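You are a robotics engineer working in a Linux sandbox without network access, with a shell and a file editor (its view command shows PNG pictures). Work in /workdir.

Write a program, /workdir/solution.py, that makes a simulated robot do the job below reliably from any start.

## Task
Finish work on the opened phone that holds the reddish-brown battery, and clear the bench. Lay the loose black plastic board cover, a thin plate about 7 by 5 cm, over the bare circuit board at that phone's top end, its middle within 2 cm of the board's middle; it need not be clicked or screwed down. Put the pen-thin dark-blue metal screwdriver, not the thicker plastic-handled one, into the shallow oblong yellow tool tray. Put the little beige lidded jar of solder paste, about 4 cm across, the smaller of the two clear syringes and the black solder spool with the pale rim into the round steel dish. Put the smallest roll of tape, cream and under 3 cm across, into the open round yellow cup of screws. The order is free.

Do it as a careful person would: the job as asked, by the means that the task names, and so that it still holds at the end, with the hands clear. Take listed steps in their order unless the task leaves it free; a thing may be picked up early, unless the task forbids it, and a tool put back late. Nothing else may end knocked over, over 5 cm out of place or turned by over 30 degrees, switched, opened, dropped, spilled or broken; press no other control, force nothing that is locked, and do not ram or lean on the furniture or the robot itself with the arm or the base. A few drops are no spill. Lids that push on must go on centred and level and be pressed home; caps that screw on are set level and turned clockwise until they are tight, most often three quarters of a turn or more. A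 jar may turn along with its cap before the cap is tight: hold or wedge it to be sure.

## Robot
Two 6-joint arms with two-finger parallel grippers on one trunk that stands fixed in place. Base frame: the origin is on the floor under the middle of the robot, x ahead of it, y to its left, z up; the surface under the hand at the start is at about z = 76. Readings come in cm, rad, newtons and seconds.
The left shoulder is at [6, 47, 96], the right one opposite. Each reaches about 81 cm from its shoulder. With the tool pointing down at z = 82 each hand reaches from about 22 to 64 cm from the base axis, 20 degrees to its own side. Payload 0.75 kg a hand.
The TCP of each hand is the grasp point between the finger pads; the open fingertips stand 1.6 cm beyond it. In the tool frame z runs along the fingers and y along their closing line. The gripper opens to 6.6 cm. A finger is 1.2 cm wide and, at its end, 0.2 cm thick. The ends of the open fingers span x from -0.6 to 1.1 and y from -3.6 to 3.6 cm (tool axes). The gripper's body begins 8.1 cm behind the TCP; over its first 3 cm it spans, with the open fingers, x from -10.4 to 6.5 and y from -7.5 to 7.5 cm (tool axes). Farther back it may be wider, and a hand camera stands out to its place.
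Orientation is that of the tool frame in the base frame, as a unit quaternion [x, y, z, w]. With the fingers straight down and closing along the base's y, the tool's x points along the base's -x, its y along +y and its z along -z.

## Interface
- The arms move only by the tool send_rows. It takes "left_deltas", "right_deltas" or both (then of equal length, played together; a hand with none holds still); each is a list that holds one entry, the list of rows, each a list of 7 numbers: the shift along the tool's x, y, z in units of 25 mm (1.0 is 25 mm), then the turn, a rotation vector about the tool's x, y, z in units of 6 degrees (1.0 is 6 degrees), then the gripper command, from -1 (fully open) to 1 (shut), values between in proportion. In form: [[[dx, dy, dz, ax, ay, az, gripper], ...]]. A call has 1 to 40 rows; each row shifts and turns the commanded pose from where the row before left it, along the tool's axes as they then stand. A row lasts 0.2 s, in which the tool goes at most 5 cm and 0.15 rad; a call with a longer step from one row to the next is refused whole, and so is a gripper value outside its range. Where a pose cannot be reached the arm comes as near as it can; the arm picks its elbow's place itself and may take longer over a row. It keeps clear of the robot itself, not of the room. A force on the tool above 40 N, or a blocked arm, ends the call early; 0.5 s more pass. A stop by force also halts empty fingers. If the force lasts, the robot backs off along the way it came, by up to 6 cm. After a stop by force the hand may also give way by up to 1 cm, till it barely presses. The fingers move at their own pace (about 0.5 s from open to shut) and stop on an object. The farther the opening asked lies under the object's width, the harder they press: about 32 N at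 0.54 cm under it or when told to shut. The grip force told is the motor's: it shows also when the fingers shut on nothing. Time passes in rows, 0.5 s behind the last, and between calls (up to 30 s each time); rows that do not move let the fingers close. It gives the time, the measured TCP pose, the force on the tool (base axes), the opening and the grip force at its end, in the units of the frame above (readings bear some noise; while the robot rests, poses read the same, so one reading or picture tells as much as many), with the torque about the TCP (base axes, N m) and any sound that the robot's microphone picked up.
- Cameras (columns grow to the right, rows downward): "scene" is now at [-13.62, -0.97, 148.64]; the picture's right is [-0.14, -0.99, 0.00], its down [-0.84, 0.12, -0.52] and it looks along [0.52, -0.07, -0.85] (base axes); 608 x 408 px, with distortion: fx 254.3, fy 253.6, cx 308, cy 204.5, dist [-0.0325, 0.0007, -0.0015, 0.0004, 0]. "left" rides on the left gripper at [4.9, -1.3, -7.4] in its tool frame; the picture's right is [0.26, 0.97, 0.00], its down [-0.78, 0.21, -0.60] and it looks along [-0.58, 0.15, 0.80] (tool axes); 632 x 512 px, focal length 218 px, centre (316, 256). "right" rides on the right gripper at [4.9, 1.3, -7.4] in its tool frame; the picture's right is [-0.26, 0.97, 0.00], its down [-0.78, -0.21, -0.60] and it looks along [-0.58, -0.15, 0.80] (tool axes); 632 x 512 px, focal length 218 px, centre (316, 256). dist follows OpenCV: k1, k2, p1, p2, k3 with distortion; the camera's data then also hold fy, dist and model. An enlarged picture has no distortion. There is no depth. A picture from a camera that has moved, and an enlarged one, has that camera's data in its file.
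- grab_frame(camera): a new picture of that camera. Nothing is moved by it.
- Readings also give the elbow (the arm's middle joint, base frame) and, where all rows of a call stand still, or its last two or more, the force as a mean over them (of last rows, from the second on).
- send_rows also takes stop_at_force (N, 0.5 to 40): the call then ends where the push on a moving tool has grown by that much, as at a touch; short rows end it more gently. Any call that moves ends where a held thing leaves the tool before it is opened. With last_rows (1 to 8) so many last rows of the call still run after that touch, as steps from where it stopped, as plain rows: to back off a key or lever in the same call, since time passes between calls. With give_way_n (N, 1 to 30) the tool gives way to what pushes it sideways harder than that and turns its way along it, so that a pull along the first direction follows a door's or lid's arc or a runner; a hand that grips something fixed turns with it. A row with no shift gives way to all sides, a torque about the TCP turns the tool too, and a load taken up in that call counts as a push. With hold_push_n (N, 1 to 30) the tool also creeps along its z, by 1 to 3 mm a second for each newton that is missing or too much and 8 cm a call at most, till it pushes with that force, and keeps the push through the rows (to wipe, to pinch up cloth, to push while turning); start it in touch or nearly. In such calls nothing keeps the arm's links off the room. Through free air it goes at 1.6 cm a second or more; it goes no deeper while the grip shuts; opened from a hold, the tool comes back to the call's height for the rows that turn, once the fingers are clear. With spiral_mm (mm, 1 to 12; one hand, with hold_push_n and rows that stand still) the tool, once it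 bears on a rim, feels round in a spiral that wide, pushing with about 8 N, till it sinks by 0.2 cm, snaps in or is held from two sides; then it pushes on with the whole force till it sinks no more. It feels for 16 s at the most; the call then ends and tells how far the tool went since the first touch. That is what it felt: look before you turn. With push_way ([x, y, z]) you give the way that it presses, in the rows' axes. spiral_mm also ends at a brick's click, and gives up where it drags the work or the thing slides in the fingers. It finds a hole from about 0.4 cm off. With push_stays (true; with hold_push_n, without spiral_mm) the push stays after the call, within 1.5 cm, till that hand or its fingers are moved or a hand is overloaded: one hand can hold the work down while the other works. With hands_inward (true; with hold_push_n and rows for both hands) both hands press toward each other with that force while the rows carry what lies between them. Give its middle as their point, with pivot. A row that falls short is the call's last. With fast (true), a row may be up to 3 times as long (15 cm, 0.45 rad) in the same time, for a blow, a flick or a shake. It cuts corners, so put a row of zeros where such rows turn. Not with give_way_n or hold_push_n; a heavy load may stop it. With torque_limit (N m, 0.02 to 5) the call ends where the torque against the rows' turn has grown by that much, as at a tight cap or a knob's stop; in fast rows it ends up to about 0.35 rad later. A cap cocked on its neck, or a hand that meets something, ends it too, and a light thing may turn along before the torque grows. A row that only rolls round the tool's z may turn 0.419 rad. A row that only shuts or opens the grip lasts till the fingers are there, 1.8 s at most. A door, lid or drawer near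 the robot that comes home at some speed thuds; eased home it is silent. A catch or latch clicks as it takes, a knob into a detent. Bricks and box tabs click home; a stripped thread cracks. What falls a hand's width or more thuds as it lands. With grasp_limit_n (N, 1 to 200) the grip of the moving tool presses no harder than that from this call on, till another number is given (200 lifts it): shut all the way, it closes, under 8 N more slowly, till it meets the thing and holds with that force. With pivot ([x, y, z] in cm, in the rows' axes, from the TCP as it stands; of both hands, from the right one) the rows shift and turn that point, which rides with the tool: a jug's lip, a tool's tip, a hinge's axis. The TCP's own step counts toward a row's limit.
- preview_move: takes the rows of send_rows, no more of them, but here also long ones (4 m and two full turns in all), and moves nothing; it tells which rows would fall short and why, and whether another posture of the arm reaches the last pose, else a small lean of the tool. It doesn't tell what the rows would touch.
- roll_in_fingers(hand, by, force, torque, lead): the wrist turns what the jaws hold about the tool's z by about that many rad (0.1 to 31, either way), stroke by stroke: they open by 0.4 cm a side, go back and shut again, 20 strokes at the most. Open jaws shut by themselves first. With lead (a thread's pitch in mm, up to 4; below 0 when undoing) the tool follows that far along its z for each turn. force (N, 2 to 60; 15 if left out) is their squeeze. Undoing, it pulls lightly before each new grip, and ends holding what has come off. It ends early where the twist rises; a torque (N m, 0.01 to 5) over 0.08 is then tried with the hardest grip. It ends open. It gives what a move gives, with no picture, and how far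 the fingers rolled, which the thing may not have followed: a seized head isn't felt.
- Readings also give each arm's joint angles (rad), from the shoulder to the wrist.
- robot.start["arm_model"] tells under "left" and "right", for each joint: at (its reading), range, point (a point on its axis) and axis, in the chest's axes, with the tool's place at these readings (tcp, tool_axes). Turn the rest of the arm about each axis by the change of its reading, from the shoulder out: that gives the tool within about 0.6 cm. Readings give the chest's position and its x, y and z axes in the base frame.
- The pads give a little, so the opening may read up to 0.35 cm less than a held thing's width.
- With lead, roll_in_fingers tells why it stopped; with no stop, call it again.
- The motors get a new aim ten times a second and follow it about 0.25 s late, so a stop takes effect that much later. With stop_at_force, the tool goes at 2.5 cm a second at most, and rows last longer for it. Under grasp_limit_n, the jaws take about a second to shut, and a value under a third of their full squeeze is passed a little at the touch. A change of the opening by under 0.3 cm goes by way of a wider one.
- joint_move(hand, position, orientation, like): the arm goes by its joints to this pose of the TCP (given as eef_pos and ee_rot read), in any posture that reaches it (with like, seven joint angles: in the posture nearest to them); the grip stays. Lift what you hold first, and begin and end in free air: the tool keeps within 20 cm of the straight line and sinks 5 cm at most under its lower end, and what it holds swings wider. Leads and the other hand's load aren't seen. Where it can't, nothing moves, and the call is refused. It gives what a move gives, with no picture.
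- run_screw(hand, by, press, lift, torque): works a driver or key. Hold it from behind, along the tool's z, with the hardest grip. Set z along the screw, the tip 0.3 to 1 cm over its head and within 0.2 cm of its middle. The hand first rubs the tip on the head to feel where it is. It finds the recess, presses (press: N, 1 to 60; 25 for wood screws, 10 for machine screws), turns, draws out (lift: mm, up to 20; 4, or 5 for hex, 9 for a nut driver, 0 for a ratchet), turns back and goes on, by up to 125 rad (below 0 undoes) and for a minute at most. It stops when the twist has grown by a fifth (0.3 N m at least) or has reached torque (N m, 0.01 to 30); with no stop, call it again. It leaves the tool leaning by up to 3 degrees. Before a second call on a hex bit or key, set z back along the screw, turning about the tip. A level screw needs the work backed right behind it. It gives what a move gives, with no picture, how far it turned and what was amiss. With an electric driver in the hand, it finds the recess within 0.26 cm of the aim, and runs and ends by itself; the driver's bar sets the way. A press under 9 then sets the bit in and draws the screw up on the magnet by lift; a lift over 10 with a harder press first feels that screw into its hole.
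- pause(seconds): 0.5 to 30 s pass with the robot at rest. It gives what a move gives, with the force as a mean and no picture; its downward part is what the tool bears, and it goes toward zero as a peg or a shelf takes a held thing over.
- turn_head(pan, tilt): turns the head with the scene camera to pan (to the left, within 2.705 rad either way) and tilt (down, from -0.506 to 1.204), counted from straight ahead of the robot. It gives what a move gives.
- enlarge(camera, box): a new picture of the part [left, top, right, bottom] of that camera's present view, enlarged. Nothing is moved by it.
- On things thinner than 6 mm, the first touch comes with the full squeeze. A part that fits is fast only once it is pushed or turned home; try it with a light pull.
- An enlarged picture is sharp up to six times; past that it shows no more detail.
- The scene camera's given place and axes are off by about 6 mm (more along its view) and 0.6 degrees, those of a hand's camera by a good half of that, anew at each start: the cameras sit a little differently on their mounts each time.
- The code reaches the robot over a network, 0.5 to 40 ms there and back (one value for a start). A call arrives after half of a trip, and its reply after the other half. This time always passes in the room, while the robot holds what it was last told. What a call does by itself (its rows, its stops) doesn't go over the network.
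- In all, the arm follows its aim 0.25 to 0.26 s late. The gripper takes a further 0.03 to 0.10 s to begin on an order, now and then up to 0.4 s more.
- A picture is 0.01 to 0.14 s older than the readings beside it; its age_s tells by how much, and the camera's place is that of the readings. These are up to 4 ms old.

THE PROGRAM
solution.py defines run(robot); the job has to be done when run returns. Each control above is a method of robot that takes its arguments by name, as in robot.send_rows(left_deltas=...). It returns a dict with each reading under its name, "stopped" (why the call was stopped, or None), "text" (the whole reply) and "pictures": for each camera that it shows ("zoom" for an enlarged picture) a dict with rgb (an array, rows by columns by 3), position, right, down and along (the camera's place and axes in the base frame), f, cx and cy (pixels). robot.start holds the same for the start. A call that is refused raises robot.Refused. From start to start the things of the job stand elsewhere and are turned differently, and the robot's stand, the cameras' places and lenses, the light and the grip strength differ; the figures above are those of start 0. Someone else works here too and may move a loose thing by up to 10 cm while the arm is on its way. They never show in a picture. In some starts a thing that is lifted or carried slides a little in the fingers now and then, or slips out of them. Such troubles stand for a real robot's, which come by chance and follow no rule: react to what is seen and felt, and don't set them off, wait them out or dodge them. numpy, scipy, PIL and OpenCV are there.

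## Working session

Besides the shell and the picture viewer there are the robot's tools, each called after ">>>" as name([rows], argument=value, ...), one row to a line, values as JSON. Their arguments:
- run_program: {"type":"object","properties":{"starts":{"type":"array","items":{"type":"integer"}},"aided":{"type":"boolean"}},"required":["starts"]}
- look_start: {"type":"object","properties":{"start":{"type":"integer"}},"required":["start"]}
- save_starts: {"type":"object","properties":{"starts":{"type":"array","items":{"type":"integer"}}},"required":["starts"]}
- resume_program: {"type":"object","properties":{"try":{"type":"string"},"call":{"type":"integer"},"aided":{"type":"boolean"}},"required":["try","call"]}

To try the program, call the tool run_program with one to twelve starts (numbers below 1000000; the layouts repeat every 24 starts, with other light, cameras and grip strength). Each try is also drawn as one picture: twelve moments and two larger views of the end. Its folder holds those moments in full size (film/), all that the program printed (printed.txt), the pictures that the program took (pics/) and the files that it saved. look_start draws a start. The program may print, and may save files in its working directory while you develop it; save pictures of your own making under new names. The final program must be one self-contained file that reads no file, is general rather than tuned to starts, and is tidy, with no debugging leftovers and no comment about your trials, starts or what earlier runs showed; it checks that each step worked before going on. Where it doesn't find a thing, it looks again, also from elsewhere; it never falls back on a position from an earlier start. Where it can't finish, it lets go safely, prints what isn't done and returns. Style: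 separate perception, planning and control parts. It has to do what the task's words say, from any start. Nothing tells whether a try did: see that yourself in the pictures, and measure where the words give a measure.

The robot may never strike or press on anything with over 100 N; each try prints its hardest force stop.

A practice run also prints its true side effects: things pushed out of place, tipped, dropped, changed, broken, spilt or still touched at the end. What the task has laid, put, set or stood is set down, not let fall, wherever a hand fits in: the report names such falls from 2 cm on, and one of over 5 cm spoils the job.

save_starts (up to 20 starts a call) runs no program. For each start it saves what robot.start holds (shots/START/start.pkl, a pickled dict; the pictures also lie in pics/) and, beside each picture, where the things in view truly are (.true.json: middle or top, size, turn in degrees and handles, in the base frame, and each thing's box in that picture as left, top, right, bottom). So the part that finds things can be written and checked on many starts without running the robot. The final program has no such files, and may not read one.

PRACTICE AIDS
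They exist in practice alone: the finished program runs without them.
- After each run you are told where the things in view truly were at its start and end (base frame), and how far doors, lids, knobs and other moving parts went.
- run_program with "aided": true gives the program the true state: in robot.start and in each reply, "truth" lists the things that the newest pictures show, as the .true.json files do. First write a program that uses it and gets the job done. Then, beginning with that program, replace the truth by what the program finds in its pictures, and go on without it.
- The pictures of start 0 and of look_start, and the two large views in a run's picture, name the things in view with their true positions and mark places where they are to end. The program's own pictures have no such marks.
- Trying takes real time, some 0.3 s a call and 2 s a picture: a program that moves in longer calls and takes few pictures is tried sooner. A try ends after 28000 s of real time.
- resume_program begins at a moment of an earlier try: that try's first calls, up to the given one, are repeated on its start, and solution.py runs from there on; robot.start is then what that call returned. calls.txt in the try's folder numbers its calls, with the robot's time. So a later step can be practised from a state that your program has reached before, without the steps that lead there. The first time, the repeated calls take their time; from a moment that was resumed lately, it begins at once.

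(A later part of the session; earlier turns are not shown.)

```bash
cd /workdir && cat > solution.py <<'E'
def run(robot):
    s = robot.start
    robot.grab_frame(camera="right")
    r = robot.grab_frame(camera="scene")
    p = r["pictures"]["scene"]
    import numpy as np
    d = np.array([26, -11.5, 82]) - p["position"]
    u = p["cx"] + p["f"] * (d @ p["right"]) / (d @ p["along"])
    v = p["cy"] + p["f"] * (d @ p["down"]) / (d @ p["along"])
    robot.enlarge(camera="scene", box=[int(u - 45), int(v - 30), int(u + 45), int(v + 30)])
    for _ in range(4):
        r = robot.pause(seconds=1.0)
        print(r["right_finger_gap"], r["right_gripper_force"], r["right_ft_force"], r["stopped"])
    robot.grab_frame(camera="right")
E
```

```text
(no output)
```

>>> resume_program(try="030_start127", call=218)

```text
start 127: the program ran to its end; ended at 436 s after 8 calls; force stops 0; side effects: solder spool is still touched; picture: runs/032_start127/film.png
truly, at the start (base frame, cm): board cover middle [30.0, -1.0, 76.1], turned -90.0 degrees; opened phone middle [38.8, 5.8, 76.4], turned -125.0 degrees; solder paste jar middle [26.5, 7.0, 77.4], turned -90.0 degrees; steel dish middle [27.2, -12.6, 77.8], turned -90.0 degrees; precision screwdriver middle [40.2, -4.6, 76.5], turned 68.0 degrees; tool tray middle [41.8, -13.6, 76.7], turned -90.0 degrees; solder spool middle [54.6, -4.1, 77.5], turned -90.0 degrees; small tape roll middle [36.4, -4.7, 76.5], turned -89.0 degrees; screw cup middle [41.2, 18.7, 77.7], turned -90.0 degrees; earbud middle [37.0, 24.8, 104.9], turned -92.0 degrees; neckband pod middle [33.1, 26.0, 102.9], turned 138.0 degrees; earbud wire middle [36.9, 25.0, 110.2]; neckband pod middle [36.8, 25.0, 117.2], turned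 -180.0 degrees; charging cable middle [40.8, 29.0, 104.4]; neckband earphones middle [34.2, 25.7, 118.6]; charging cable middle [47.0, 26.3, 109.8]
truly, at the end (base frame, cm): board cover middle [42.7, 2.3, 76.8], turned -125.0 degrees; opened phone middle [38.8, 5.8, 76.4], turned -125.0 degrees; solder paste jar middle [29.7, -12.3, 77.8], turned -150.0 degrees; steel dish middle [27.2, -12.6, 77.8], turned -90.0 degrees; tool tray middle [41.8, -13.6, 76.7], turned -90.0 degrees; small syringe middle [27.7, -14.8, 76.9], turned -92.0 degrees; solder spool middle [25.2, -11.6, 83.1], turned -6.0 degrees; small tape roll middle [41.5, 19.8, 76.9], turned -22.0 degrees; screw cup middle [41.1, 18.7, 77.7], turned -90.0 degrees; lid middle [29.7, -12.3, 78.9], turned -150.0 degrees; syringe plunger middle [26.3, -14.7, 77.0], slid to 0.0 (shut 0.0, open 2.5); plastic clip middle [38.0, -16.2, 76.5], turned -10.0 degrees; lid middle [39.2, -20.7, 80.5], turned 75.0 degrees; flux tub middle [39.2, -20.7, 79.4], turned 75.0 degrees; iron cord middle [26.2, -26.4, 75.6]; small keypad frame middle [38.2, -21.1, 76.3], turned -86.0 degrees
truly, parts that move: syringe plunger slides from 0 (shut) to 25 (open) mm: 0 at the start, 0 to 0 on the way, 0 at the end
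3.99 23.4 [5.7, 6.6, -7.1] None
3.99 23.0 [6.5, 5.4, -5.9] None
3.99 23.1 [5.3, 6.3, -5.1] None
3.99 23.4 [4.8, 4.9, -5.2] None
```

```bash
cd /workdir && ls runs/032_start127/pics && python3 - <<'E'
import cv2,numpy as np,glob
fs=sorted(glob.glob('runs/032_start127/pics/*.png'))
fs=[f for f in fs if 'scene' not in f][-3:]
print(fs)
a=[cv2.resize(cv2.imread(f),(632,512)) for f in fs]
cv2.imwrite('v/a.png',np.hstack(a))
E
```

```text
245_right.json
245_right.png
246_scene.json
246_scene.png
247_zoom.json
247_zoom.png
252_right.json
252_right.png
['runs/032_start127/pics/245_right.png', 'runs/032_start127/pics/247_zoom.png', 'runs/032_start127/pics/252_right.png']
```

View /workdir/v/a.png

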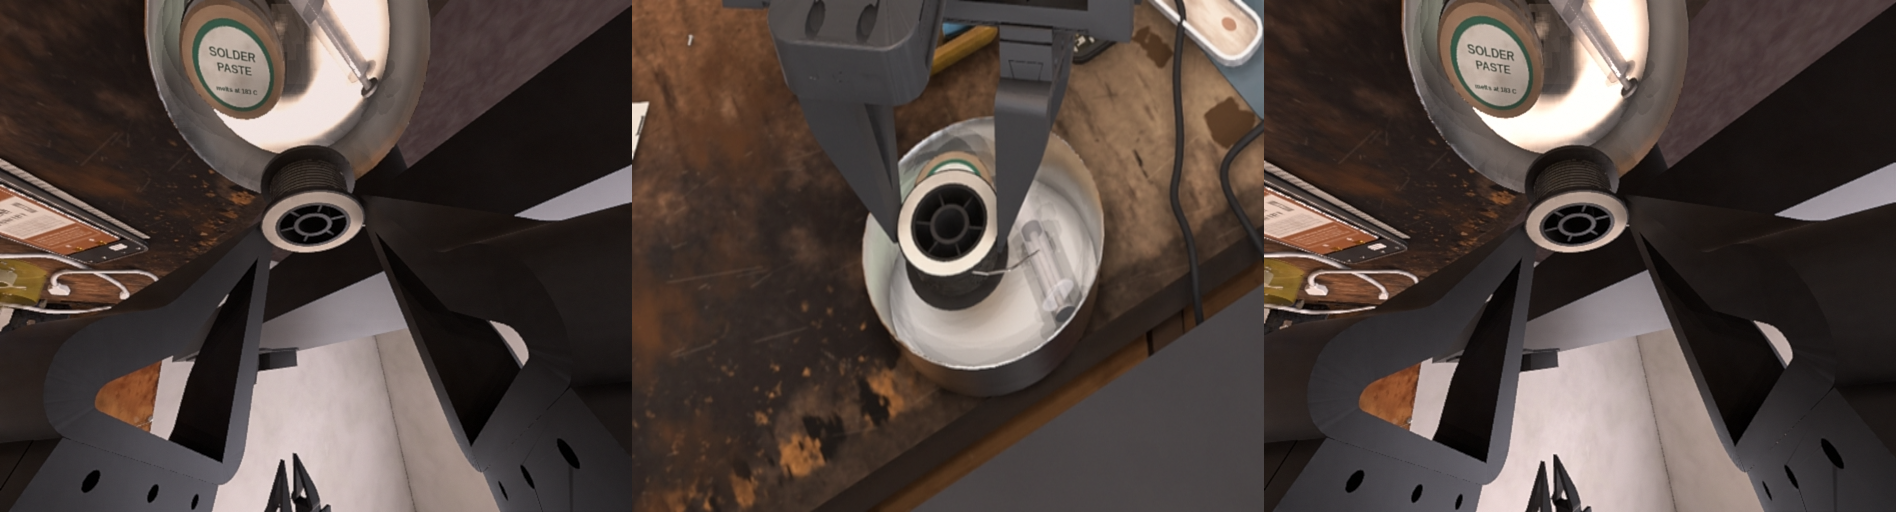

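```bash
cd /workdir && cat > solution.py <<'E'
def run(robot):
    r = robot.start
    for _ in range(5):
        print(r["t"], r["right_eef_pos"], r["right_ee_rot"], r["right_joint angles"], r["right_finger_gap"], r["right_gripper_force"], r["right_ft_force"], r["stopped"])
        r = robot.pause(seconds=0.5)
E
cat runs/030_start127/pics/246_right.json | head -c 700; echo; sed -n 1,200p harness.py
```

```text
{"position": [32.91, -16.59, 93.92], "right": [-0.774, -0.624, 0.108], "down": [-0.2367, 0.4433, 0.8645], "along": [-0.5873, 0.6435, -0.4908], "f": 217.7, "cx": 316.0, "cy": 256.0, "age_s": 0.11}
"""dev harness: logging round core.py"""
import sys, time, pickle, os, traceback, importlib.util
import numpy as np, cv2
np.set_printoptions(precision=2,suppress=True,linewidth=200)
def load():
    spec=importlib.util.spec_from_file_location('core','/workdir/core.py'); C=importlib.util.module_from_spec(spec); sys.modules['core']=C; spec.loader.exec_module(C); return C
def describe(T):
    z=T[:3,2]; return '%s tilt %.1f->%d xh %.1f'%(T[:3,3].round(2),np.degrees(np.arccos(np.clip(-z[2],-1,1))),np.degrees(np.arctan2(z[1],z[0])),np.degrees(np.arctan2(T[1,0],T[0,0])))
def th(t): return 'None' if t is None else '%s %s yaw %.1f pitch %.1f sc %.2f'%(t.kind.name,t.position.round(2),np.degrees(t.yaw),np.degrees(t.pitch),t.score)
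def pack(v): return (cv2.imencode('.jpg',v.rgb,[1,97,cv2.IMWRITE_JPEG_SAMPLING_FACTOR,cv2.IMWRITE_JPEG_SAMPLING_FACTOR_444])[1],v.lens,v.pose,cv2.imencode('.png',v.free)[1])
NAMES={'board cover','opened phone','solder paste jar','steel dish','precision screwdriver','tool tray','solder spool','small tape roll','screw cup','small syringe'}
TRUE={n:n for n in NAMES}; TRUE['screwdriver']='precision screwdriver'
MID={'board cover':[0,0,.1],'screwdriver':[0,0,0],'small syringe':[0.8,0,0],'small tape roll':[0,0,.55],'solder spool':[0,0,1.15],'solder paste jar':[0,0,1.45]}
class Spy:
    def __init__(s,robot,log): s._r=robot; s._log=log; s.n=0; s.t=0; s.truth={}; s.start=robot.start; s.Refused=robot.Refused
    def __getattr__(s,name):
        f=getattr(s._r,name)
        def call(**k):
            s.n+=1
            try: r=f(**k)
            except s._r.Refused as e: s._log('REFUSED',name,e); raise
            s.t=r.get('t',s.t)
            for t in r.get('truth') or []:
                if 'centre' in t: s.truth[t['name']]=(s.n,t)
            if r.get('stopped'): s._log('STOPPED',name,r['stopped'])
            for line in r.get('text','').splitlines():
                if 'sound' in line.lower() or 'hear' in line.lower(): s._log('SOUND',line[:200])
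            return r
        return call
def instrument(C,robot):
    out=open('log.txt','w',buffering=1); store=open('store.pkl','wb')
    def log(*a): print('[%d %.0f]'%(spy.n,spy.t),*a,file=out)
    def keep(**k): pickle.dump(dict(k,n=spy.n),store); store.flush()
    spy=Spy(robot,log); state={'survey':0}
    def wrap(cls,name,after=None,before=None):
        f=getattr(cls,name)
        def g(*a,**k):
            if before: before(*a,**k)
            t=time.process_time()
            try: r=f(*a,**k)
            except C.Trouble as e: log('TROUBLE in',name,':',e); raise
            if after: after(r,time.process_time()-t,*a,**k)
            return r
        setattr(cls,name,g)
    def follow(r,t,arm,way,*a,**k):
        g=np.asarray(way)[-1]; p=arm.pose
        log('  move',arm.name,describe(g),'off',(p[:3,3]-g[:3,3]).round(2),np.degrees(C.turn_vector(p[:3,:3]@g[:3,:3].T)).round(1),'F',arm.reading('ft_force'),'gap',arm.gap)
        keep(what='move',hand=arm.name,cmd=arm.nominal.inverse(arm.command)[0],q=arm.joints,q0=state['q0'],aim=arm.model.inverse(g)[0],bias=arm.bias,fr=arm.friction,touch=a[1:] and a[1],F=arm.reading('ft_force'))
    wrap(C.Arm,'follow',follow,lambda arm,*a,**k:state.update(q0=arm.joints))
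    wrap(C.HandCamera,'calibrate',lambda r,t,c:log('mount',c.arm.name,(c.mount-c.given_mount)[:3,3],'%.1fs'%t))
    wrap(C.Arm,'set_gap',lambda r,t,arm,*a,**k:log('  grip',arm.name,a,'->',arm.gap,arm.reading('gripper_force'),describe(arm.pose),'F',arm.reading('ft_force')))
    def looked(r,t,cam,survey,load=None):
        arm=cam.arm; fixed=bool(cam.fixes) and cam.fixes[-1] is not state.get(arm.name); state[arm.name]=cam.fixes[-1]
        res=C.pose_gap(cam.fixes[-1][1],arm.model.forward(cam.fixes[-1][0])[0]); jump=C.pose_gap(state['before'],arm.pose)
        log('  look',arm.name,'' if fixed else 'PREDICTED',getattr(C.register,'info',None),'jump %.2f %.1f res %.2f %.1f'%(jump[0],np.degrees(jump[1]),res[0],np.degrees(res[1])),'at',describe(arm.pose),'%.1fs'%t)
        T={k:v[1] for k,v in spy.truth.items() if v[0]==spy.n}; tf=state.get('transfer'); hold=None if tf is None else tf.hold
        if hold is not None and TRUE[tf.kind.name] in T:
            x=T[TRUE[tf.kind.name]]; log('  inhand true',C.carry(C.inverse(arm.pose),x['centre']).round(2),'expected',C.carry(hold,MID[tf.kind.name]).round(2),x.get('yaw'),x.get('tilt'))
        keep(what='look',hand=arm.name,view=pack(r.view),free=cv2.imencode('.png',r.view.free)[1],ok=fixed,gap=arm.gap,mount=cam.mount,tool=arm.pose,survey=state['survey'],truth=T,hold=hold,kind=tf and tf.kind.name)
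    wrap(C.HandCamera,'look',looked,lambda cam,*a,**k:state.update(before=cam.arm.pose))
    wrap(C.Transfer,'run',None,lambda tf:state.update(transfer=tf))
    wrap(C.Job,'search',lambda r,t,j,k:r.score<k.least and log('  UNSURE',th(r)))
    wrap(C.Job,'attempt',None,lambda j,k:log('ATTEMPT',k.name,j.tries[k],rss()))
    wrap(C.Job,'report',lambda r,t,j:(log('TRIES',[v for v in j.tries.values()],[(k.name,str(v)) for k,v in j.troubles.items()]),print([v for v in j.tries.values()])))
    def tr(t):
        c=[(v[0],v[1]['centre'],v[1].get('yaw'),v[1].get('tilt')) for k,v in spy.truth.items() if t is not None and k.split()[-1]==t.kind.name.split()[-1] and k in NAMES]
        return c or ''
    def seen(tag):
        def after(r,t,gl,a,*b,**k):
            log('  '+tag,th(r),'| from',th(a) if hasattr(a,'kind') else a.name,tr(r),'%.1fs'%t)
            if r is not None: keep(what='seen',tag=tag,kind=r.kind.name,position=r.position,yaw=r.yaw,pitch=r.pitch,score=r.score)
            elif hasattr(a,'kind'): keep(what='seen',tag='missed',kind=a.kind.name,position=a.position,yaw=a.yaw,pitch=a.pitch,score=0)
        return after
    wrap(C.Glance,'sightings',lambda r,t,gl,k,sv:log('  sightings',[th(x) for x in r]))
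    for n in ('confirm',):
        if hasattr(C.Glance,n): wrap(C.Glance,n,seen(n))
    def surveyed(r,t,sv,left,right,*a):
        state['survey']+=1; keep(what='survey',views=[pack(left),pack(right)],index=state['survey'],truth={k:v[1] for k,v in spy.truth.items() if v[0]>=spy.n-12}); log('SURVEY',state['survey'],'gain',sv.gain,'%.1fs'%t)
    wrap(C.Survey,'__init__',surveyed)
    f0=C.Survey.find
    def find(sv,kind):
        new=kind not in sv.things; r=f0(sv,kind)
        if new: log('  found'+('' if sv is not sv.first else '1'),th(r) if r else kind.name+' NONE',[round(float(x.score),2) for x in sv.sightings(kind)])
        return r
    C.Survey.find=find
    wrap(C.Head,'first_look',lambda r,t,h:(keep(what='room',points=r[0].astype(np.float16)),log('head error',h.error.round(4),len(r[0]),'%.1fs'%t)))
    def planned(r,t,pl,*a):
        log('PLAN',r.thing.kind.name,r.arm.name,'costs %.2f %.2f'%(r.pick.cost,r.put.cost),'pick',describe(r.pick.tool),'put',describe(r.put.tool),r.put.thing[:3,3]-r.target.position,'%.1fs'%t)
    wrap(C.Planner,'plan',planned)
    if os.path.exists('/workdir/only.txt'):
        only=open('/workdir/only.txt').read().split(); C.TARGETS={k:v for k,v in C.TARGETS.items() if any(n in k.name for n in only)}
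    if os.path.exists('/workdir/slip.txt'):
        prob,most,*names=open('/workdir/slip.txt').read().split(); prob=float(prob); C.MOST_TRIES=int(most)
        rng=np.random.default_rng(int(1e4*abs(robot.start['left_eef_pos'][0])+1e2*abs(robot.start['right_eef_pos'][1]))); done=set(); bo=C.Transfer.bring_over
        def bring_over(tf,way):
            if tf.kind in done or rng.random()>prob or names and not any(n in tf.kind.name for n in names): done.add(tf.kind); return bo(tf,way)
            done.add(tf.kind); i=int(rng.uniform(0.62,0.86)*len(way)); arm=tf.arm
            arm.follow(way[:3],C.CARRY_PACE,True); arm.follow(way[2:i+1],C.CARRY_PACE); tf.aim=tf.plan.put.tool
            log('FORCED SLIP',tf.kind.name,i,len(way),(arm.pose@tf.hold)[:3,3]); arm.set_gap(min(tf.grip.width+1.5,6.6))
            arm.follow(way[i:i+3],C.CARRY_PACE) if way[i+1,2,3]>=way[i,2,3]-0.3 else None
            raise C.Trouble('forced slip')
        C.Transfer.bring_over=bring_over
    pickle.dump({k:v for k,v in robot.start.items()},open('start.pkl','wb'))
    C.dev_log=log
    return spy
def run(robot,entry=None):
    C=load(); spy=instrument(C,robot); t=time.time()
    try: (entry or (lambda C,r:C.run(r)))(C,spy)
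    except Exception: C.dev_log(traceback.format_exc()); print(traceback.format_exc()[-600:])
    C.dev_log('END real %.0f cpu %.0f'%(time.time()-t,time.process_time()))
```

>>> resume_program(try="030_start127", call=218)

```text
start 127: the program ran to its end; ended at 434 s after 5 calls; force stops 0; side effects: solder spool is still touched; picture: runs/033_start127/film.png
truly, at the start (base frame, cm): board cover middle [30.0, -1.0, 76.1], turned -90.0 degrees; opened phone middle [38.8, 5.8, 76.4], turned -125.0 degrees; solder paste jar middle [26.5, 7.0, 77.4], turned -90.0 degrees; steel dish middle [27.2, -12.6, 77.8], turned -90.0 degrees; precision screwdriver middle [40.2, -4.6, 76.5], turned 68.0 degrees; tool tray middle [41.8, -13.6, 76.7], turned -90.0 degrees; solder spool middle [54.6, -4.1, 77.5], turned -90.0 degrees; small tape roll middle [36.4, -4.7, 76.5], turned -89.0 degrees; screw cup middle [41.2, 18.7, 77.7], turned -90.0 degrees; earbud middle [37.0, 24.8, 104.9], turned -92.0 degrees; neckband pod middle [33.1, 26.0, 102.9], turned 138.0 degrees; earbud wire middle [36.9, 25.0, 110.2]; neckband pod middle [36.8, 25.0, 117.2], turned -180.0 degrees; charging cable middle [40.8, 29.0, 104.4]; neckband earphones middle [34.2, 25.7, 118.6]; charging cable middle [47.0, 26.3, 109.8]
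truly, at the end (base frame, cm): board cover middle [42.7, 2.3, 76.8], turned -125.0 degrees; opened phone middle [38.8, 5.8, 76.4], turned -125.0 degrees; solder paste jar middle [29.7, -12.3, 77.8], turned -150.0 degrees; steel dish middle [27.2, -12.6, 77.8], turned -90.0 degrees; tool tray middle [41.8, -13.6, 76.7], turned -90.0 degrees; small syringe middle [27.7, -14.8, 76.9], turned -92.0 degrees; solder spool middle [25.2, -11.6, 83.1], turned -6.0 degrees; small tape roll middle [41.5, 19.8, 76.9], turned -22.0 degrees; screw cup middle [41.1, 18.7, 77.7], turned -90.0 degrees; lid middle [29.7, -12.3, 78.9], turned -150.0 degrees; syringe plunger middle [26.3, -14.7, 77.0], slid to 0.0 (shut 0.0, open 2.5); lid middle [39.2, -20.7, 80.5], turned 75.0 degrees; flux tub middle [39.2, -20.7, 79.4], turned 75.0 degrees; iron cord middle [26.2, -26.4, 75.6]; small keypad frame middle [38.2, -21.1, 76.3], turned -86.0 degrees; remote shell middle [34.8, -25.6, 76.4], turned -72.0 degrees
truly, parts that move: syringe plunger slides from 0 (shut) to 25 (open) mm: 0 at the start, 0 to 0 on the way, 0 at the end
429.2 [25.91, -11.29, 84.32] [0.932, -0.287, -0.214, -0.063] [0.85, 0.419, 0.0, 1.824, 0.525, 1.028, -2.0] 3.99 23.1 [11.9, 12.4, -6.5] None
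430.2 [25.88, -11.31, 84.32] [0.932, -0.287, -0.214, -0.063] [0.85, 0.417, 0.0, 1.826, 0.525, 1.028, -2.0] 3.99 22.7 [11.0, 11.4, -7.3] None
431.3 [25.78, -11.4, 84.32] [0.933, -0.283, -0.213, -0.061] [0.852, 0.417, 0.0, 1.826, 0.52, 1.033, -2.002] 3.99 22.5 [5.8, 5.7, -7.5] None
432.3 [25.77, -11.4, 84.33] [0.933, -0.283, -0.213, -0.06] [0.853, 0.417, 0.0, 1.826, 0.52, 1.033, -2.002] 3.99 22.6 [5.3, 6.0, -5.0] None
433.4 [25.76, -11.4, 84.35] [0.933, -0.283, -0.213, -0.06] [0.853, 0.417, 0.0, 1.826, 0.52, 1.033, -2.002] 3.99 23.2 [5.7, 5.8, -5.6] None
```

```bash
cd /workdir && cp stub.py solution.py && cat stub.py && ls slip.txt only.txt 2>&1
```

```text
import sys
sys.path.insert(0,'/workdir')
import harness
def run(robot):
    harness.run(robot)
ls: cannot access 'slip.txt': No such file or directory
ls: cannot access 'only.txt': No such file or directory
```

>>> run_program(starts=[127,151,152,147,150,167], aided=true)

```text
start 127: the program ran to its end; ended at 481 s after 244 calls; force stops 0; side effects: none; picture: runs/034_start127/film.png
truly, at the start (base frame, cm): board cover middle [30.0, -1.0, 76.1], turned -90.0 degrees; opened phone middle [38.8, 5.8, 76.4], turned -125.0 degrees; solder paste jar middle [26.5, 7.0, 77.4], turned -90.0 degrees; steel dish middle [27.2, -12.6, 77.8], turned -90.0 degrees; precision screwdriver middle [40.2, -4.6, 76.5], turned 68.0 degrees; tool tray middle [41.8, -13.6, 76.7], turned -90.0 degrees; solder spool middle [54.6, -4.1, 77.5], turned -90.0 degrees; small tape roll middle [36.4, -4.7, 76.5], turned -89.0 degrees; screw cup middle [41.2, 18.7, 77.7], turned -90.0 degrees; earbud middle [37.0, 24.8, 104.9], turned -92.0 degrees; neckband pod middle [33.1, 26.0, 102.9], turned 138.0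 degrees; earbud wire middle [36.9, 25.0, 110.2]; neckband pod middle [36.8, 25.0, 117.2], turned -180.0 degrees; charging cable middle [40.8, 29.0, 104.4]; neckband earphones middle [34.2, 25.7, 118.6]; charging cable middle [47.0, 26.3, 109.8]
truly, at the end (base frame, cm): board cover middle [42.7, 2.4, 76.8], turned -125.0 degrees; opened phone middle [38.8, 5.8, 76.4], turned -125.0 degrees; solder paste jar middle [28.5, -10.8, 77.8], turned -112.0 degrees; steel dish middle [27.3, -12.6, 77.8], turned -88.0 degrees; precision screwdriver middle [41.5, -13.8, 77.2], turned 127.0 degrees; tool tray middle [41.8, -13.6, 76.7], turned -90.0 degrees; small syringe middle [25.4, -11.6, 76.8], turned -17.0 degrees; solder spool middle [27.9, -14.3, 77.9], turned 162.0 degrees; small tape roll middle [41.1, 18.2, 77.1], turned 0.0 degrees; screw cup middle [41.2, 18.7, 77.7], turned -90.0 degrees; neckband pod middle [33.1, 26.0, 102.9], turned 138.0 degrees; earbud middle [37.0, 24.8, 104.9], turned -92.0 degrees; neckband earphones middle [34.2, 25.7, 118.6]; earbud wire middle [36.9, 25.0, 110.2]; neckband pod middle [36.8, 25.0, 117.2], turned -180.0 degrees; iron cord middle [26.2, -26.4, 75.6]
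truly, parts that move: heat dial turns from -110 (shut) to 110 (open) degrees: -110 at the start, -110 to -110 on the way, -110 at the end; syringe plunger slides from 0 (shut) to 25 (open) mm: -0 at the start, -0 to -0 on the way, -0 at the end; right bench drawer slides from 0 (shut) to 277 (open) mm: 0 at the start, 0 to 0 on the way, 0 at the end
All six things are in their places.
[1, 1, 1, 1, 1, 1]

start 151: the program ran to its end; ended at 915 s after 459 calls; force stops 0; side effects: none; picture: runs/034_start151/film.png
truly, at the start (base frame, cm): board cover middle [30.0, -1.0, 76.1], turned -90.0 degrees; opened phone middle [38.8, 5.8, 76.4], turned -125.0 degrees; solder paste jar middle [26.5, 7.0, 77.4], turned -90.0 degrees; steel dish middle [27.2, -12.6, 77.8], turned -90.0 degrees; precision screwdriver middle [40.2, -4.6, 76.5], turned 68.0 degrees; tool tray middle [41.8, -13.6, 76.7], turned -90.0 degrees; solder spool middle [54.6, -4.1, 77.5], turned -90.0 degrees; small tape roll middle [36.4, -4.7, 76.5], turned -89.0 degrees; screw cup middle [41.2, 18.7, 77.7], turned -90.0 degrees; neckband pod middle [33.1, 26.0, 102.9], turned 138.0 degrees; earbud middle [37.0, 24.8, 104.9], turned -92.0 degrees; neckband earphones middle [34.2, 25.7, 118.6]; charging cable middle [40.8, 29.0, 104.4]; charging cable middle [47.0, 26.3, 109.8]; charging cable middle [47.1, 27.2, 107.0]; charging cable middle [47.9, 28.1, 104.8]
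truly, at the end (base frame, cm): board cover middle [43.1, 3.0, 77.2], turned -126.0 degrees; opened phone middle [38.9, 5.8, 76.4], turned -124.0 degrees; solder paste jar middle [24.5, 2.0, 77.6], turned -122.0 degrees; steel dish middle [27.3, -11.9, 77.8], turned -86.0 degrees; precision screwdriver middle [41.5, -13.9, 77.2], turned 127.0 degrees; tool tray middle [41.8, -13.6, 76.7], turned -90.0 degrees; small syringe middle [25.3, -10.5, 76.8], turned -21.0 degrees; solder spool middle [27.8, -13.4, 77.9], turned 173.0 degrees; small tape roll middle [41.6, 19.1, 77.1], turned -28.0 degrees; screw cup middle [41.2, 18.7, 77.7], turned -90.0 degrees; neckband pod middle [33.1, 26.0, 102.9], turned 138.0 degrees; earbud middle [37.0, 24.8, 104.9], turned -92.0 degrees; neckband earphones middle [34.2, 25.7, 118.6]; earbud wire middle [36.9, 25.0, 110.2]; neckband pod middle [36.8, 25.0, 117.2], turned -180.0 degrees; iron cord middle [26.2, -26.4, 75.6]
truly, parts that move: heat dial turns from -110 (shut) to 110 (open) degrees: -110 at the start, -110 to -110 on the way, -110 at the end; right bench drawer slides from 0 (shut) to 277 (open) mm: 0 at the start, 0 to 0 on the way, 0 at the end; syringe plunger slides from 0 (shut) to 25 (open) mm: -0 at the start, -0 to -0 on the way, -0 at the end; tweezer leg turns from 0 (shut) to 2 (open) degrees: -0 at the start, -0 to -0 on the way, -0 at the end
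Not done: the solder paste jar to the steel dish (the solder paste jar is nowhere to be seen).
[1, 1, 3, 1, 8, 1]

start 152: the program ran to its end; ended at 476 s after 243 calls; force stops 0; side effects: none; picture: runs/034_start152/film.png
truly, at the start (base frame, cm): board cover middle [30.0, -1.0, 76.1], turned -90.0 degrees; opened phone middle [38.8, 5.8, 76.4], turned -125.0 degrees; solder paste jar middle [26.5, 7.0, 77.4], turned -90.0 degrees; steel dish middle [28.3, -11.0, 77.8], turned 97.0 degrees; precision screwdriver middle [40.2, -4.6, 76.5], turned 68.0 degrees; tool tray middle [41.8, -13.6, 76.7], turned -90.0 degrees; small syringe middle [50.8, -4.7, 77.5], turned -88.0 degrees; solder spool middle [54.6, -4.1, 77.5], turned -90.0 degrees; small tape roll middle [36.4, -4.6, 76.5], turned -89.0 degrees; screw cup middle [41.2, 18.7, 77.7], turned -90.0 degrees; neckband pod middle [33.1, 26.1, 102.9], turned 138.0 degrees; earbud middle [37.0, 24.8, 104.9], turned -92.0 degrees; charging cable middle [40.8, 29.0, 104.4]; neckband earphones middle [34.2, 25.7, 118.6]; charging cable middle [47.1, 27.2, 107.0]; charging cable middle [47.0, 26.3, 109.8]
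truly, at the end (base frame, cm): board cover middle [42.6, 2.2, 76.8], turned -125.0 degrees; opened phone middle [38.8, 5.8, 76.4], turned -125.0 degrees; solder paste jar middle [30.9, -10.0, 77.8], turned -148.0 degrees; steel dish middle [28.7, -10.7, 77.8], turned 100.0 degrees; precision screwdriver middle [41.5, -13.8, 77.2], turned 127.0 degrees; tool tray middle [41.8, -13.6, 76.7], turned -90.0 degrees; small syringe middle [28.2, -8.4, 76.8], turned -65.0 degrees; solder spool middle [28.1, -12.3, 77.9], turned 115.0 degrees; small tape roll middle [41.3, 19.0, 77.0], turned -29.0 degrees; screw cup middle [41.2, 18.7, 77.7], turned -90.0 degrees; neckband pod middle [33.1, 26.1, 102.9], turned 138.0 degrees; earbud middle [37.0, 24.8, 104.9], turned -92.0 degrees; neckband earphones middle [34.2, 25.7, 118.6]; earbud wire middle [36.9, 25.0, 110.2]; neckband pod middle [36.8, 25.0, 117.2], turned -180.0 degrees; iron cord middle [26.2, -26.3, 75.6]
truly, parts that move: syringe plunger slides from 0 (shut) to 25 (open) mm: -0 at the start, -0 to -0 on the way, -0 at the end; right bench drawer slides from 0 (shut) to 277 (open) mm: 0 at the start, 0 to 0 on the way, 0 at the end
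All six things are in their places.
[1, 1, 1, 1, 1, 1]

start 147: the program ran to its end; ended at 472 s after 241 calls; force stops 0; side effects: none; picture: runs/034_start147/film.png
truly, at the start (base frame, cm): board cover middle [30.0, -6.0, 76.1], turned -90.0 degrees; opened phone middle [38.8, 0.8, 76.4], turned -125.0 degrees; solder paste jar middle [26.5, 2.0, 77.4], turned -90.0 degrees; steel dish middle [27.2, -15.4, 77.8], turned 0.0 degrees; precision screwdriver middle [40.2, -9.6, 76.5], turned 68.0 degrees; tool tray middle [41.8, -18.6, 76.7], turned -90.0 degrees; small syringe middle [50.7, -9.7, 77.5], turned -88.0 degrees; solder spool middle [54.6, -9.1, 77.5], turned -90.0 degrees; small tape roll middle [36.4, -9.7, 76.5], turned -89.0 degrees; screw cup middle [41.2, 13.7, 77.7], turned -90.0 degrees; neckband pod middle [33.1, 21.0, 102.9], turned 138.0 degrees; earbud middle [37.0, 19.8, 104.9], turned -92.0 degrees; neckband earphones middle [34.2, 20.7, 118.6]; charging cable middle [40.8, 24.0, 104.4]; lid middle [39.2, -25.7, 80.5], turned 75.0 degrees; open charger box middle [45.0, -34.0, 83.1], turned -98.0 degrees
truly, at the end (base frame, cm): board cover middle [42.6, -2.8, 76.8], turned -125.0 degrees; opened phone middle [38.8, 0.8, 76.4], turned -125.0 degrees; solder paste jar middle [25.4, -14.3, 77.8], turned -66.0 degrees; steel dish middle [27.7, -14.8, 77.8], turned 1.0 degrees; precision screwdriver middle [41.5, -18.7, 77.2], turned 127.0 degrees; tool tray middle [41.8, -18.6, 76.7], turned -90.0 degrees; small syringe middle [28.0, -17.2, 76.8], turned -96.0 degrees; solder spool middle [29.5, -14.1, 77.9], turned -141.0 degrees; small tape roll middle [41.5, 13.6, 77.1], turned -130.0 degrees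; screw cup middle [41.2, 13.6, 77.7], turned -90.0 degrees; neckband pod middle [33.1, 21.0, 102.9], turned 138.0 degrees; earbud middle [37.0, 19.8, 104.9], turned -92.0 degrees; neckband earphones middle [34.2, 20.7, 118.6]; earbud wire middle [36.9, 20.0, 110.2]; lid middle [25.4, -14.3, 78.9], turned -66.0 degrees; neckband pod middle [36.8, 20.0, 117.2], turned -180.0 degrees
truly, parts that move: station power switch turns from 12 (shut) to -12 (open) degrees: 12 at the start, 12 to 12 on the way, 12 at the end; heat dial turns from -110 (shut) to 110 (open) degrees: -110 at the start, -110 to -110 on the way, -110 at the end; tweezer leg turns from 0 (shut) to 2 (open) degrees: -0 at the start, -0 to -0 on the way, -0 at the end; syringe plunger slides from 0 (shut) to 25 (open) mm: -0 at the start, -0 to -0 on the way, 0 at the end; right bench drawer slides from 0 (shut) to 277 (open) mm: 0 at the start, 0 to 0 on the way, 0 at the end
All six things are in their places.
[1, 1, 1, 1, 1, 1]

start 150: the program ran to its end; ended at 480 s after 245 calls; force stops 0; side effects: none; picture: runs/034_start150/film.png
truly, at the start (base frame, cm): board cover middle [30.0, 4.0, 76.1], turned -90.0 degrees; opened phone middle [38.8, 10.8, 76.4], turned -125.0 degrees; solder paste jar middle [26.5, 12.0, 77.4], turned -90.0 degrees; steel dish middle [28.3, -5.7, 77.8], turned -5.0 degrees; precision screwdriver middle [40.2, 0.4, 76.5], turned 68.0 degrees; tool tray middle [41.8, -8.6, 76.7], turned -90.0 degrees; small syringe middle [50.8, 0.3, 77.5], turned -88.0 degrees; solder spool middle [54.6, 0.9, 77.5], turned -90.0 degrees; small tape roll middle [36.4, 0.3, 76.5], turned -89.0 degrees; screw cup middle [41.2, 23.7, 77.7], turned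 -90.0 degrees; earbud middle [37.0, 29.8, 104.9], turned -92.0 degrees; neckband pod middle [33.1, 31.0, 102.9], turned 138.0 degrees; earbud wire middle [36.9, 30.0, 110.2]; lid middle [39.2, -15.7, 80.5], turned 75.0 degrees; neckband earphones middle [34.2, 30.7, 118.6]; charging cable middle [40.8, 34.0, 104.4]
truly, at the end (base frame, cm): board cover middle [42.5, 7.6, 77.0], turned -125.0 degrees; opened phone middle [38.8, 10.8, 76.4], turned -125.0 degrees; solder paste jar middle [30.8, -5.6, 77.8], turned -150.0 degrees; steel dish middle [28.2, -5.8, 77.8], turned -4.0 degrees; precision screwdriver middle [41.8, -8.9, 77.1], turned 127.0 degrees; tool tray middle [41.8, -8.6, 76.7], turned -90.0 degrees; small syringe middle [28.6, -8.2, 76.9], turned -94.0 degrees; solder spool middle [26.5, -5.0, 77.9], turned 5.0 degrees; small tape roll middle [41.9, 24.4, 77.2], turned -49.0 degrees; screw cup middle [41.1, 23.7, 77.7], turned -91.0 degrees; neckband pod middle [33.1, 31.0, 102.9], turned 138.0 degrees; earbud middle [37.0, 29.8, 104.9], turned -92.0 degrees; iron cord middle [26.2, -21.4, 75.6]; charging cable middle [40.8, 34.0, 104.4]; soldering iron middle [31.2, -38.4, 78.6], turned -110.0 degrees; phone plug middle [31.2, 29.6, 76.3], turned 2.0 degrees
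truly, parts that move: heat dial turns from -110 (shut) to 110 (open) degrees: -110 at the start, -110 to -110 on the way, -110 at the end; syringe plunger slides from 0 (shut) to 25 (open) mm: -0 at the start, -0 to -0 on the way, 0 at the end; right bench drawer slides from 0 (shut) to 277 (open) mm: 0 at the start, 0 to 0 on the way, 0 at the end; phone power key slides from 0 (shut) to 1 (open) mm: -0 at the start, -0 to -0 on the way, -0 at the end
All six things are in their places.
[1, 1, 1, 1, 1, 1]

start 167: the program ran to its end; ended at 533 s after 271 calls; force stops 0; side effects: none; picture: runs/034_start167/film.png
truly, at the start (base frame, cm): board cover middle [30.0, -1.0, 76.1], turned -90.0 degrees; opened phone middle [38.8, 5.8, 76.4], turned -125.0 degrees; solder paste jar middle [26.5, 7.0, 77.4], turned -90.0 degrees; steel dish middle [27.8, -13.5, 77.8], turned 8.0 degrees; precision screwdriver middle [40.2, -4.6, 76.5], turned 68.0 degrees; tool tray middle [41.8, -13.6, 76.7], turned -90.0 degrees; small syringe middle [50.8, -4.7, 77.5], turned -88.0 degrees; solder spool middle [54.6, -4.1, 77.5], turned -90.0 degrees; small tape roll middle [36.4, -4.7, 76.5], turned -89.0 degrees; screw cup middle [41.2, 18.7, 77.7], turned -90.0 degrees; earbud middle [37.0, 24.8, 104.9], turned -92.0 degrees; neckband pod middle [33.1, 26.0, 102.9], turned 138.0 degrees; earbud wire middle [36.9, 25.0, 110.2]; charging cable middle [40.8, 29.0, 104.4]; neckband pod middle [36.8, 25.0, 117.2], turned -180.0 degrees; charging cable middle [47.1, 27.2, 107.0]
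truly, at the end (base frame, cm): board cover middle [43.0, 2.9, 77.2], turned -126.0 degrees; opened phone middle [39.1, 5.3, 76.4], turned -124.0 degrees; solder paste jar middle [25.9, -12.3, 77.8], turned -32.0 degrees; steel dish middle [28.5, -12.8, 77.8], turned 18.0 degrees; precision screwdriver middle [41.6, -13.8, 77.2], turned 127.0 degrees; tool tray middle [41.8, -13.6, 76.7], turned -90.0 degrees; small syringe middle [29.2, -15.1, 76.8], turned -84.0 degrees; solder spool middle [29.7, -11.6, 77.9], turned -121.0 degrees; small tape roll middle [41.5, 19.0, 77.1], turned -30.0 degrees; screw cup middle [41.2, 18.7, 77.7], turned -90.0 degrees; neckband pod middle [33.1, 26.0, 102.9], turned 138.0 degrees; earbud middle [37.0, 24.8, 104.9], turned -92.0 degrees; lid middle [25.9, -12.3, 78.9], turned -32.0 degrees; iron cord middle [26.2, -26.4, 75.6]; charging cable middle [40.8, 29.0, 104.4]; syringe plunger middle [27.8, -15.2, 76.9], slid to 0.0 (shut 0.0, open 2.5)
truly, parts that move: syringe plunger slides from 0 (shut) to 25 (open) mm: -0 at the start, -0 to -0 on the way, 0 at the end; right bench drawer slides from 0 (shut) to 277 (open) mm: 0 at the start, 0 to 0 on the way, 0 at the end
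All six things are in their places.
[1, 1, 2, 1, 1, 1]
```

```bash
cd /workdir && grep -n "ATTEMPT\|TROUBLE\|STOPPED\|SOUND\|PLAN\|grip\|inhand" runs/034_start151/log.txt | grep -v "grip.*(6.6,)\|(4.6,)\|(2.2,)" | cut -c1-230 | sed -n 9,80p
```

```text
57:[80 148]   grip left (4.16,) -> 4.21 0.0 [  3.05  26.26 104.42] tilt 1.3->-86 xh 82.5 F [1.7, -0.9, 3.4]
65:[88 162]   grip left (0, 32) -> 2.57 20.8 [35.89 -4.7  78.07] tilt 39.3->-24 xh 155.5 F [-0.3, 1.5, 4.8]
69:[91 168]   inhand true [0.55 0.04 1.5 ] expected [ 0.65 -0.    1.44] -29.0 12
72:[96 174]   grip left (3.21,) -> 3.18 0.0 [40.98 18.69 80.85] tilt 51.3->35 xh -145.4 F [0.7, -1.8, -2.5]
73:[97 175]   grip left (2.83,) -> 2.9 0.0 [40.98 18.7  80.85] tilt 51.3->35 xh -145.3 F [2.8, -4.7, -2.2]
88:[112 188] ATTEMPT board cover 1 rss 357 peak 518
89:[112 188] PLAN board cover right costs 0.48 2.12 pick [29.9  -0.89 77.49] tilt 10.0->90 xh -89.6 put [42.7   2.48 78.69] tilt 10.0->54 xh -125.1 [ 3.89 -3.34  1.2 ] 1.4s
90:[113 220]   grip right (6.5,) -> 6.56 0.1 [  2.93 -26.53 104.21] tilt 0.7->110 xh -82.5 F [-1.6, -0.5, -0.3]
98:[121 232]   grip right (0, 32) -> 4.93 21.5 [29.82 -0.63 77.78] tilt 10.4->89 xh -89.8 F [-7.4, -12.5, 8.4]
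100:[123 237] STOPPED send_rows stopped in row 12 (right hand): the held thing left the tool; the commanded pose is now the measured one
101:[123 237] TROUBLE in follow : the right arm stopped: stopped in row 12 (right hand): the held thing left the tool; the commanded pose is now the measured one
102:[125 239]   grip right (0, 32) -> 0.0 16.9 [38.13  1.42 79.2 ] tilt 9.0->67 xh -113.3 F [-4.6, -6.5, -1.2]
103:[127 241]   grip right (5.55,) -> 5.61 0.0 [38.06  1.34 79.19] tilt 8.8->68 xh -113.3 F [3.2, 3.5, -0.4]
106:[129 243] TROUBLE in run : the right arm stopped: stopped in row 12 (right hand): the held thing left the tool; the commanded pose is now the measured one
107:[129 243] TROUBLE in attempt : the right arm stopped: stopped in row 12 (right hand): the held thing left the tool; the commanded pose is now the measured one
120:[142 254] ATTEMPT board cover 2 rss 378 peak 518
121:[142 254] PLAN board cover right costs 0.62 3.27 pick [33.98  0.52 78.01] tilt 16.3->61 xh -98.6 put [42.7   2.48 78.69] tilt 10.0->54 xh -125.1 [ 3.89 -3.34  1.2 ] 1.5s
122:[143 285]   grip right (6.5,) -> 6.47 0.0 [  2.97 -26.28 104.32] tilt 1.0->89 xh -82.6 F [0.6, 0.9, -2.4]
130:[151 298]   grip right (0, 32) -> 4.89 20.4 [33.81  0.61 78.06] tilt 16.7->60 xh -99.9 F [-7.5, -8.5, 11.4]
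131:[152 300] STOPPED send_rows stopped in row 5 (right hand): the held thing left the tool; the commanded pose is now the measured one
132:[152 300] SOUND heard: pop
133:[152 300] TROUBLE in follow : the right arm stopped: stopped in row 5 (right hand): the held thing left the tool; the commanded pose is now the measured one
134:[154 302]   grip right (0, 32) -> 0.0 17.1 [33.57  0.44 78.67] tilt 15.6->60 xh -99.9 F [-7.5, -13.7, 0.0]
135:[156 304]   grip right (5.55,) -> 5.55 0.0 [33.57  0.46 78.68] tilt 15.6->60 xh -99.9 F [-0.5, -3.1, -0.9]
138:[158 306] TROUBLE in run : the right arm stopped: stopped in row 5 (right hand): the held thing left the tool; the commanded pose is now the measured one
139:[158 306] TROUBLE in attempt : the right arm stopped: stopped in row 5 (right hand): the held thing left the tool; the commanded pose is now the measured one
152:[171 316] ATTEMPT small syringe 1 rss 364 peak 518
153:[171 316] PLAN small syringe right costs 0.80 1.65 pick [50.04 -5.1  78.78] tilt 27.8->50 xh -177.1 put [ 25.14 -11.26  77.85] tilt 10.0->158 xh -111.2 [-2.4   0.9   0.65] 4.2s
154:[172 347]   grip right (2.45,) -> 2.46 0.1 [  2.97 -26.3  104.33] tilt 0.8->100 xh -82.5 F [0.0, 6.9, 2.7]
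162:[180 362]   grip right (0, 32) -> 0.84 21.2 [50.32 -5.11 78.74] tilt 27.9->48 xh -178.2 F [-15.8, -15.1, 4.7]
166:[183 372]   inhand true [ 0.11 -0.02  1.39] expected [-0.08 -0.    1.11] -22.0 10
170:[190 387]   grip right (1.5,) -> 1.52 0.0 [ 25.44 -10.78  78.34] tilt 9.8->150 xh -111.9 F [-2.9, -5.2, 2.2]
185:[205 399] ATTEMPT solder paste jar 1 rss 380 peak 518
186:[205 399] PLAN solder paste jar right costs 0.10 1.00 pick [26.58  7.2  79.4 ] tilt 10.0->72 xh -108.0 put [28.71 -9.81 79.55] tilt 10.0->48 xh -132.0 [1.2  1.8  0.15] 7.3s
187:[206 430]   grip right (4.9,) -> 4.95 0.1 [  3.02 -26.41 104.15] tilt 0.6->110 xh -82.3 F [-0.6, 1.8, -1.4]
195:[214 443]   grip right (0, 32) -> 3.41 20.7 [26.57  7.26 79.37] tilt 10.2->71 xh -107.9 F [3.2, 6.7, 6.7]
197:[216 448] STOPPED send_rows stopped in row 13 (right hand): the held thing left the tool; the commanded pose is now the measured one
198:[216 448] TROUBLE in follow : the right arm stopped: stopped in row 13 (right hand): the held thing left the tool; the commanded pose is now the measured one
199:[218 450]   grip right (0, 32) -> 0.02 12.9 [27.95 -3.84 84.15] tilt 10.1->54 xh -123.9 F [0.9, 2.1, -1.1]
200:[220 452]   grip right (3.95,) -> 3.91 0.2 [27.98 -3.85 84.11] tilt 10.0->53 xh -123.7 F [2.5, 4.4, -1.5]
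203:[222 454] TROUBLE in run : the right arm stopped: stopped in row 13 (right hand): the held thing left the tool; the commanded pose is now the measured one
204:[222 454] TROUBLE in attempt : the right arm stopped: stopped in row 13 (right hand): the held thing left the tool; the commanded pose is now the measured one
217:[235 463] ATTEMPT solder paste jar 2 rss 385 peak 518
219:[235 463] PLAN solder paste jar right costs 0.17 0.66 pick [22.39  2.94 79.84] tilt 33.7->124 xh -44.7 put [ 27.13 -13.64  79.42] tilt 10.0->-96 xh -96.0 [-0.3  -2.4   0.15] 8.1s
220:[236 494]   grip right (4.9,) -> 4.92 0.2 [  3.07 -26.18 103.93] tilt 0.6->106 xh -82.3 F [-1.4, 1.2, -2.3]
226:[240 503] TROUBLE in run : the solder paste jar is no longer where it was
227:[240 503] TROUBLE in attempt : the solder paste jar is no longer where it was
240:[253 513] ATTEMPT solder spool 1 rss 385 peak 518
241:[253 513] PLAN solder spool right costs 0.51 4.15 pick [54.26 -4.86 78.74] tilt 27.0->23 xh 24.0 put [ 27.3  -13.11  78.89] tilt 27.0->-84 xh -84.0 [ 0.   -2.1   0.15] 3.3s
242:[254 544]   grip right (5.55,) -> 5.62 0.1 [  3.05 -26.23 104.21] tilt 0.7->100 xh -82.2 F [1.0, 0.0, -3.6]
251:[265 561]   grip right (0, 32) -> 3.86 20.3 [54.65 -4.65 78.78] tilt 28.0->25 xh 23.8 F [0.0, 1.6, 7.2]
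255:[268 571]   inhand true [-0.71 -0.57  0.97] expected [-0.43 -0.01  1.62] 173.0 7
275:[291 592] ATTEMPT board cover 3 rss 388 peak 518
276:[291 592] PLAN board cover right costs 1.53 3.34 pick [34.76 -0.18 78.08] tilt 17.4->62 xh -98.6 put [42.76  2.46 78.69] tilt 10.0->54 xh -125.1 [ 3.88 -3.34  1.2 ] 1.2s
277:[292 624]   grip right (6.5,) -> 6.47 0.0 [  2.96 -26.38 104.2 ] tilt 0.8->90 xh -82.5 F [0.9, 4.1, 0.6]
285:[300 637]   grip right (0, 32) -> 4.92 20.9 [34.85  0.07 78.08] tilt 17.8->62 xh -97.7 F [-1.5, -3.6, 10.5]
289:[303 642]   inhand true [ 0.38 -0.1   1.42] expected [ 0.61 -0.    1.27] -126.0 4
292:[309 648]   grip right (5.55,) -> 5.55 0.1 [43.    3.06 79.02] tilt 11.2->56 xh -125.0 F [2.9, 4.6, 0.2]
307:[324 661] ATTEMPT solder paste jar 3 rss 388 peak 518
330:[357 746] TROUBLE in search : the solder paste jar is nowhere to be seen
331:[357 746] TROUBLE in attempt : the solder paste jar is nowhere to be seen
343:[369 750] ATTEMPT solder paste jar 5 rss 412 peak 518
366:[402 828] TROUBLE in search : the solder paste jar is nowhere to be seen
367:[402 828] TROUBLE in attempt : the solder paste jar is nowhere to be seen
379:[414 832] ATTEMPT solder paste jar 7 rss 426 peak 518
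402:[447 910] TROUBLE in search : the solder paste jar is nowhere to be seen
403:[447 910] TROUBLE in attempt : the solder paste jar is nowhere to be seen
```

```bash
cd /workdir && grep -n "TROUBLE\|STOPPED\|SOUND" runs/034_start167/log.txt | cut -c1-230; for r in runs/0{25,26,27,34}_*; do echo $r $(grep -m1 "grip.*(0, " $r/log.txt | sed 's/.*-> //' | cut -d' ' -f1-2) $(grep -c "STOPPED" $r/log.txt) $(grep TRIES $r/log.txt | cut -c1-150); done
```

```text
100:[122 237] STOPPED send_rows stopped in row 13 (right hand): the held thing left the tool; the commanded pose is now the measured one
101:[122 237] TROUBLE in follow : the right arm stopped: stopped in row 13 (right hand): the held thing left the tool; the commanded pose is now the measured one
106:[128 243] TROUBLE in run : the right arm stopped: stopped in row 13 (right hand): the held thing left the tool; the commanded pose is now the measured one
107:[128 243] TROUBLE in attempt : the right arm stopped: stopped in row 13 (right hand): the held thing left the tool; the commanded pose is now the measured one
runs/025_start51 0.7 30.7 1 [297 511] TRIES [1, 1, 3, 1, 1, 1] [('board cover', 'the fingers got no good hold of the board cover')]
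runs/025_start54 0.75 31.2 0 [242 417] TRIES [1, 1, 1, 1, 1, 1] []
runs/025_start72 0.74 22.8 0 [240 403] TRIES [1, 1, 1, 1, 1, 1] []
runs/025_start84 0.75 32.3 0 [241 409] TRIES [1, 1, 1, 1, 1, 1] []
runs/025_start87 0.7 32.6 0 [240 416] TRIES [1, 1, 1, 1, 1, 1] []
runs/025_start99 0.71 33.1 0 [239 416] TRIES [1, 1, 1, 1, 1, 1] []
runs/026_start74 2.57 33.0 0 [177 241] TRIES [2, 2] [('small tape roll', 'forced slip'), ('board cover', 'forced slip')]
runs/026_start76 2.73 25.5 0 [300 433] TRIES [4, 6] [('small tape roll', 'the small tape roll is no longer where it was'), ('board cover', "the fingers can't get down beside the b
runs/026_start77 2.6 23.7 0 [321 431] TRIES [9, 2] [('small tape roll', 'the small tape roll is nowhere to be seen'), ('board cover', 'forced slip')]
runs/026_start79 2.73 33.2 0 [349 336] TRIES [2, 8] [('small tape roll', 'forced slip'), ('board cover', 'no hand can bring the board cover to the opened phone')]
runs/026_start80 2.71 20.4 0 [323 428] TRIES [9, 2] [('small tape roll', 'the small tape roll is nowhere to be seen'), ('board cover', 'forced slip')]
runs/026_start82 2.73 33.1 0 [194 284] TRIES [2, 3] [('small tape roll', 'forced slip'), ('board cover', 'the board cover is no longer where it was')]
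runs/027_start102 0.74 33.1 0 [242 422] TRIES [1, 1, 1, 1, 1, 1] []
runs/027_start105 0.73 29.9 0 [239 413] TRIES [1, 1, 1, 1, 1, 1] []
runs/027_start108 0.74 26.1 0 [243 420] TRIES [1, 1, 1, 1, 1, 1] []
runs/027_start111 0.72 26.9 1 [278 474] TRIES [1, 1, 2, 1, 1, 1] [('board cover', 'the left arm stopped: stopped in row 13 (left hand): the held thing left the tool; the commanded
runs/027_start114 0.73 32.0 0 [246 419] TRIES [1, 1, 1, 1, 1, 1] []
runs/027_start117 0.73 30.9 0 [244 424] TRIES [1, 1, 1, 1, 1, 1] []
runs/034_start127 0.72 22.6 0 [244 481] TRIES [1, 1, 1, 1, 1, 1] []
runs/034_start147 0.75 22.9 0 [241 472] TRIES [1, 1, 1, 1, 1, 1] []
runs/034_start150 0.72 30.8 0 [245 480] TRIES [1, 1, 1, 1, 1, 1] []
runs/034_start151 0.75 21.0 3 [459 915] TRIES [1, 1, 3, 1, 8, 1] [('board cover', 'the right arm stopped: stopped in row 5 (right hand): the held thing left the tool; the commanded
runs/034_start152 0.74 32.4 0 [243 476] TRIES [1, 1, 1, 1, 1, 1] []
runs/034_start167 0.72 33.2 1 [271 533] TRIES [1, 1, 2, 1, 1, 1] [('board cover', 'the right arm stopped: stopped in row 13 (right hand): the held thing left the tool; the commande
```

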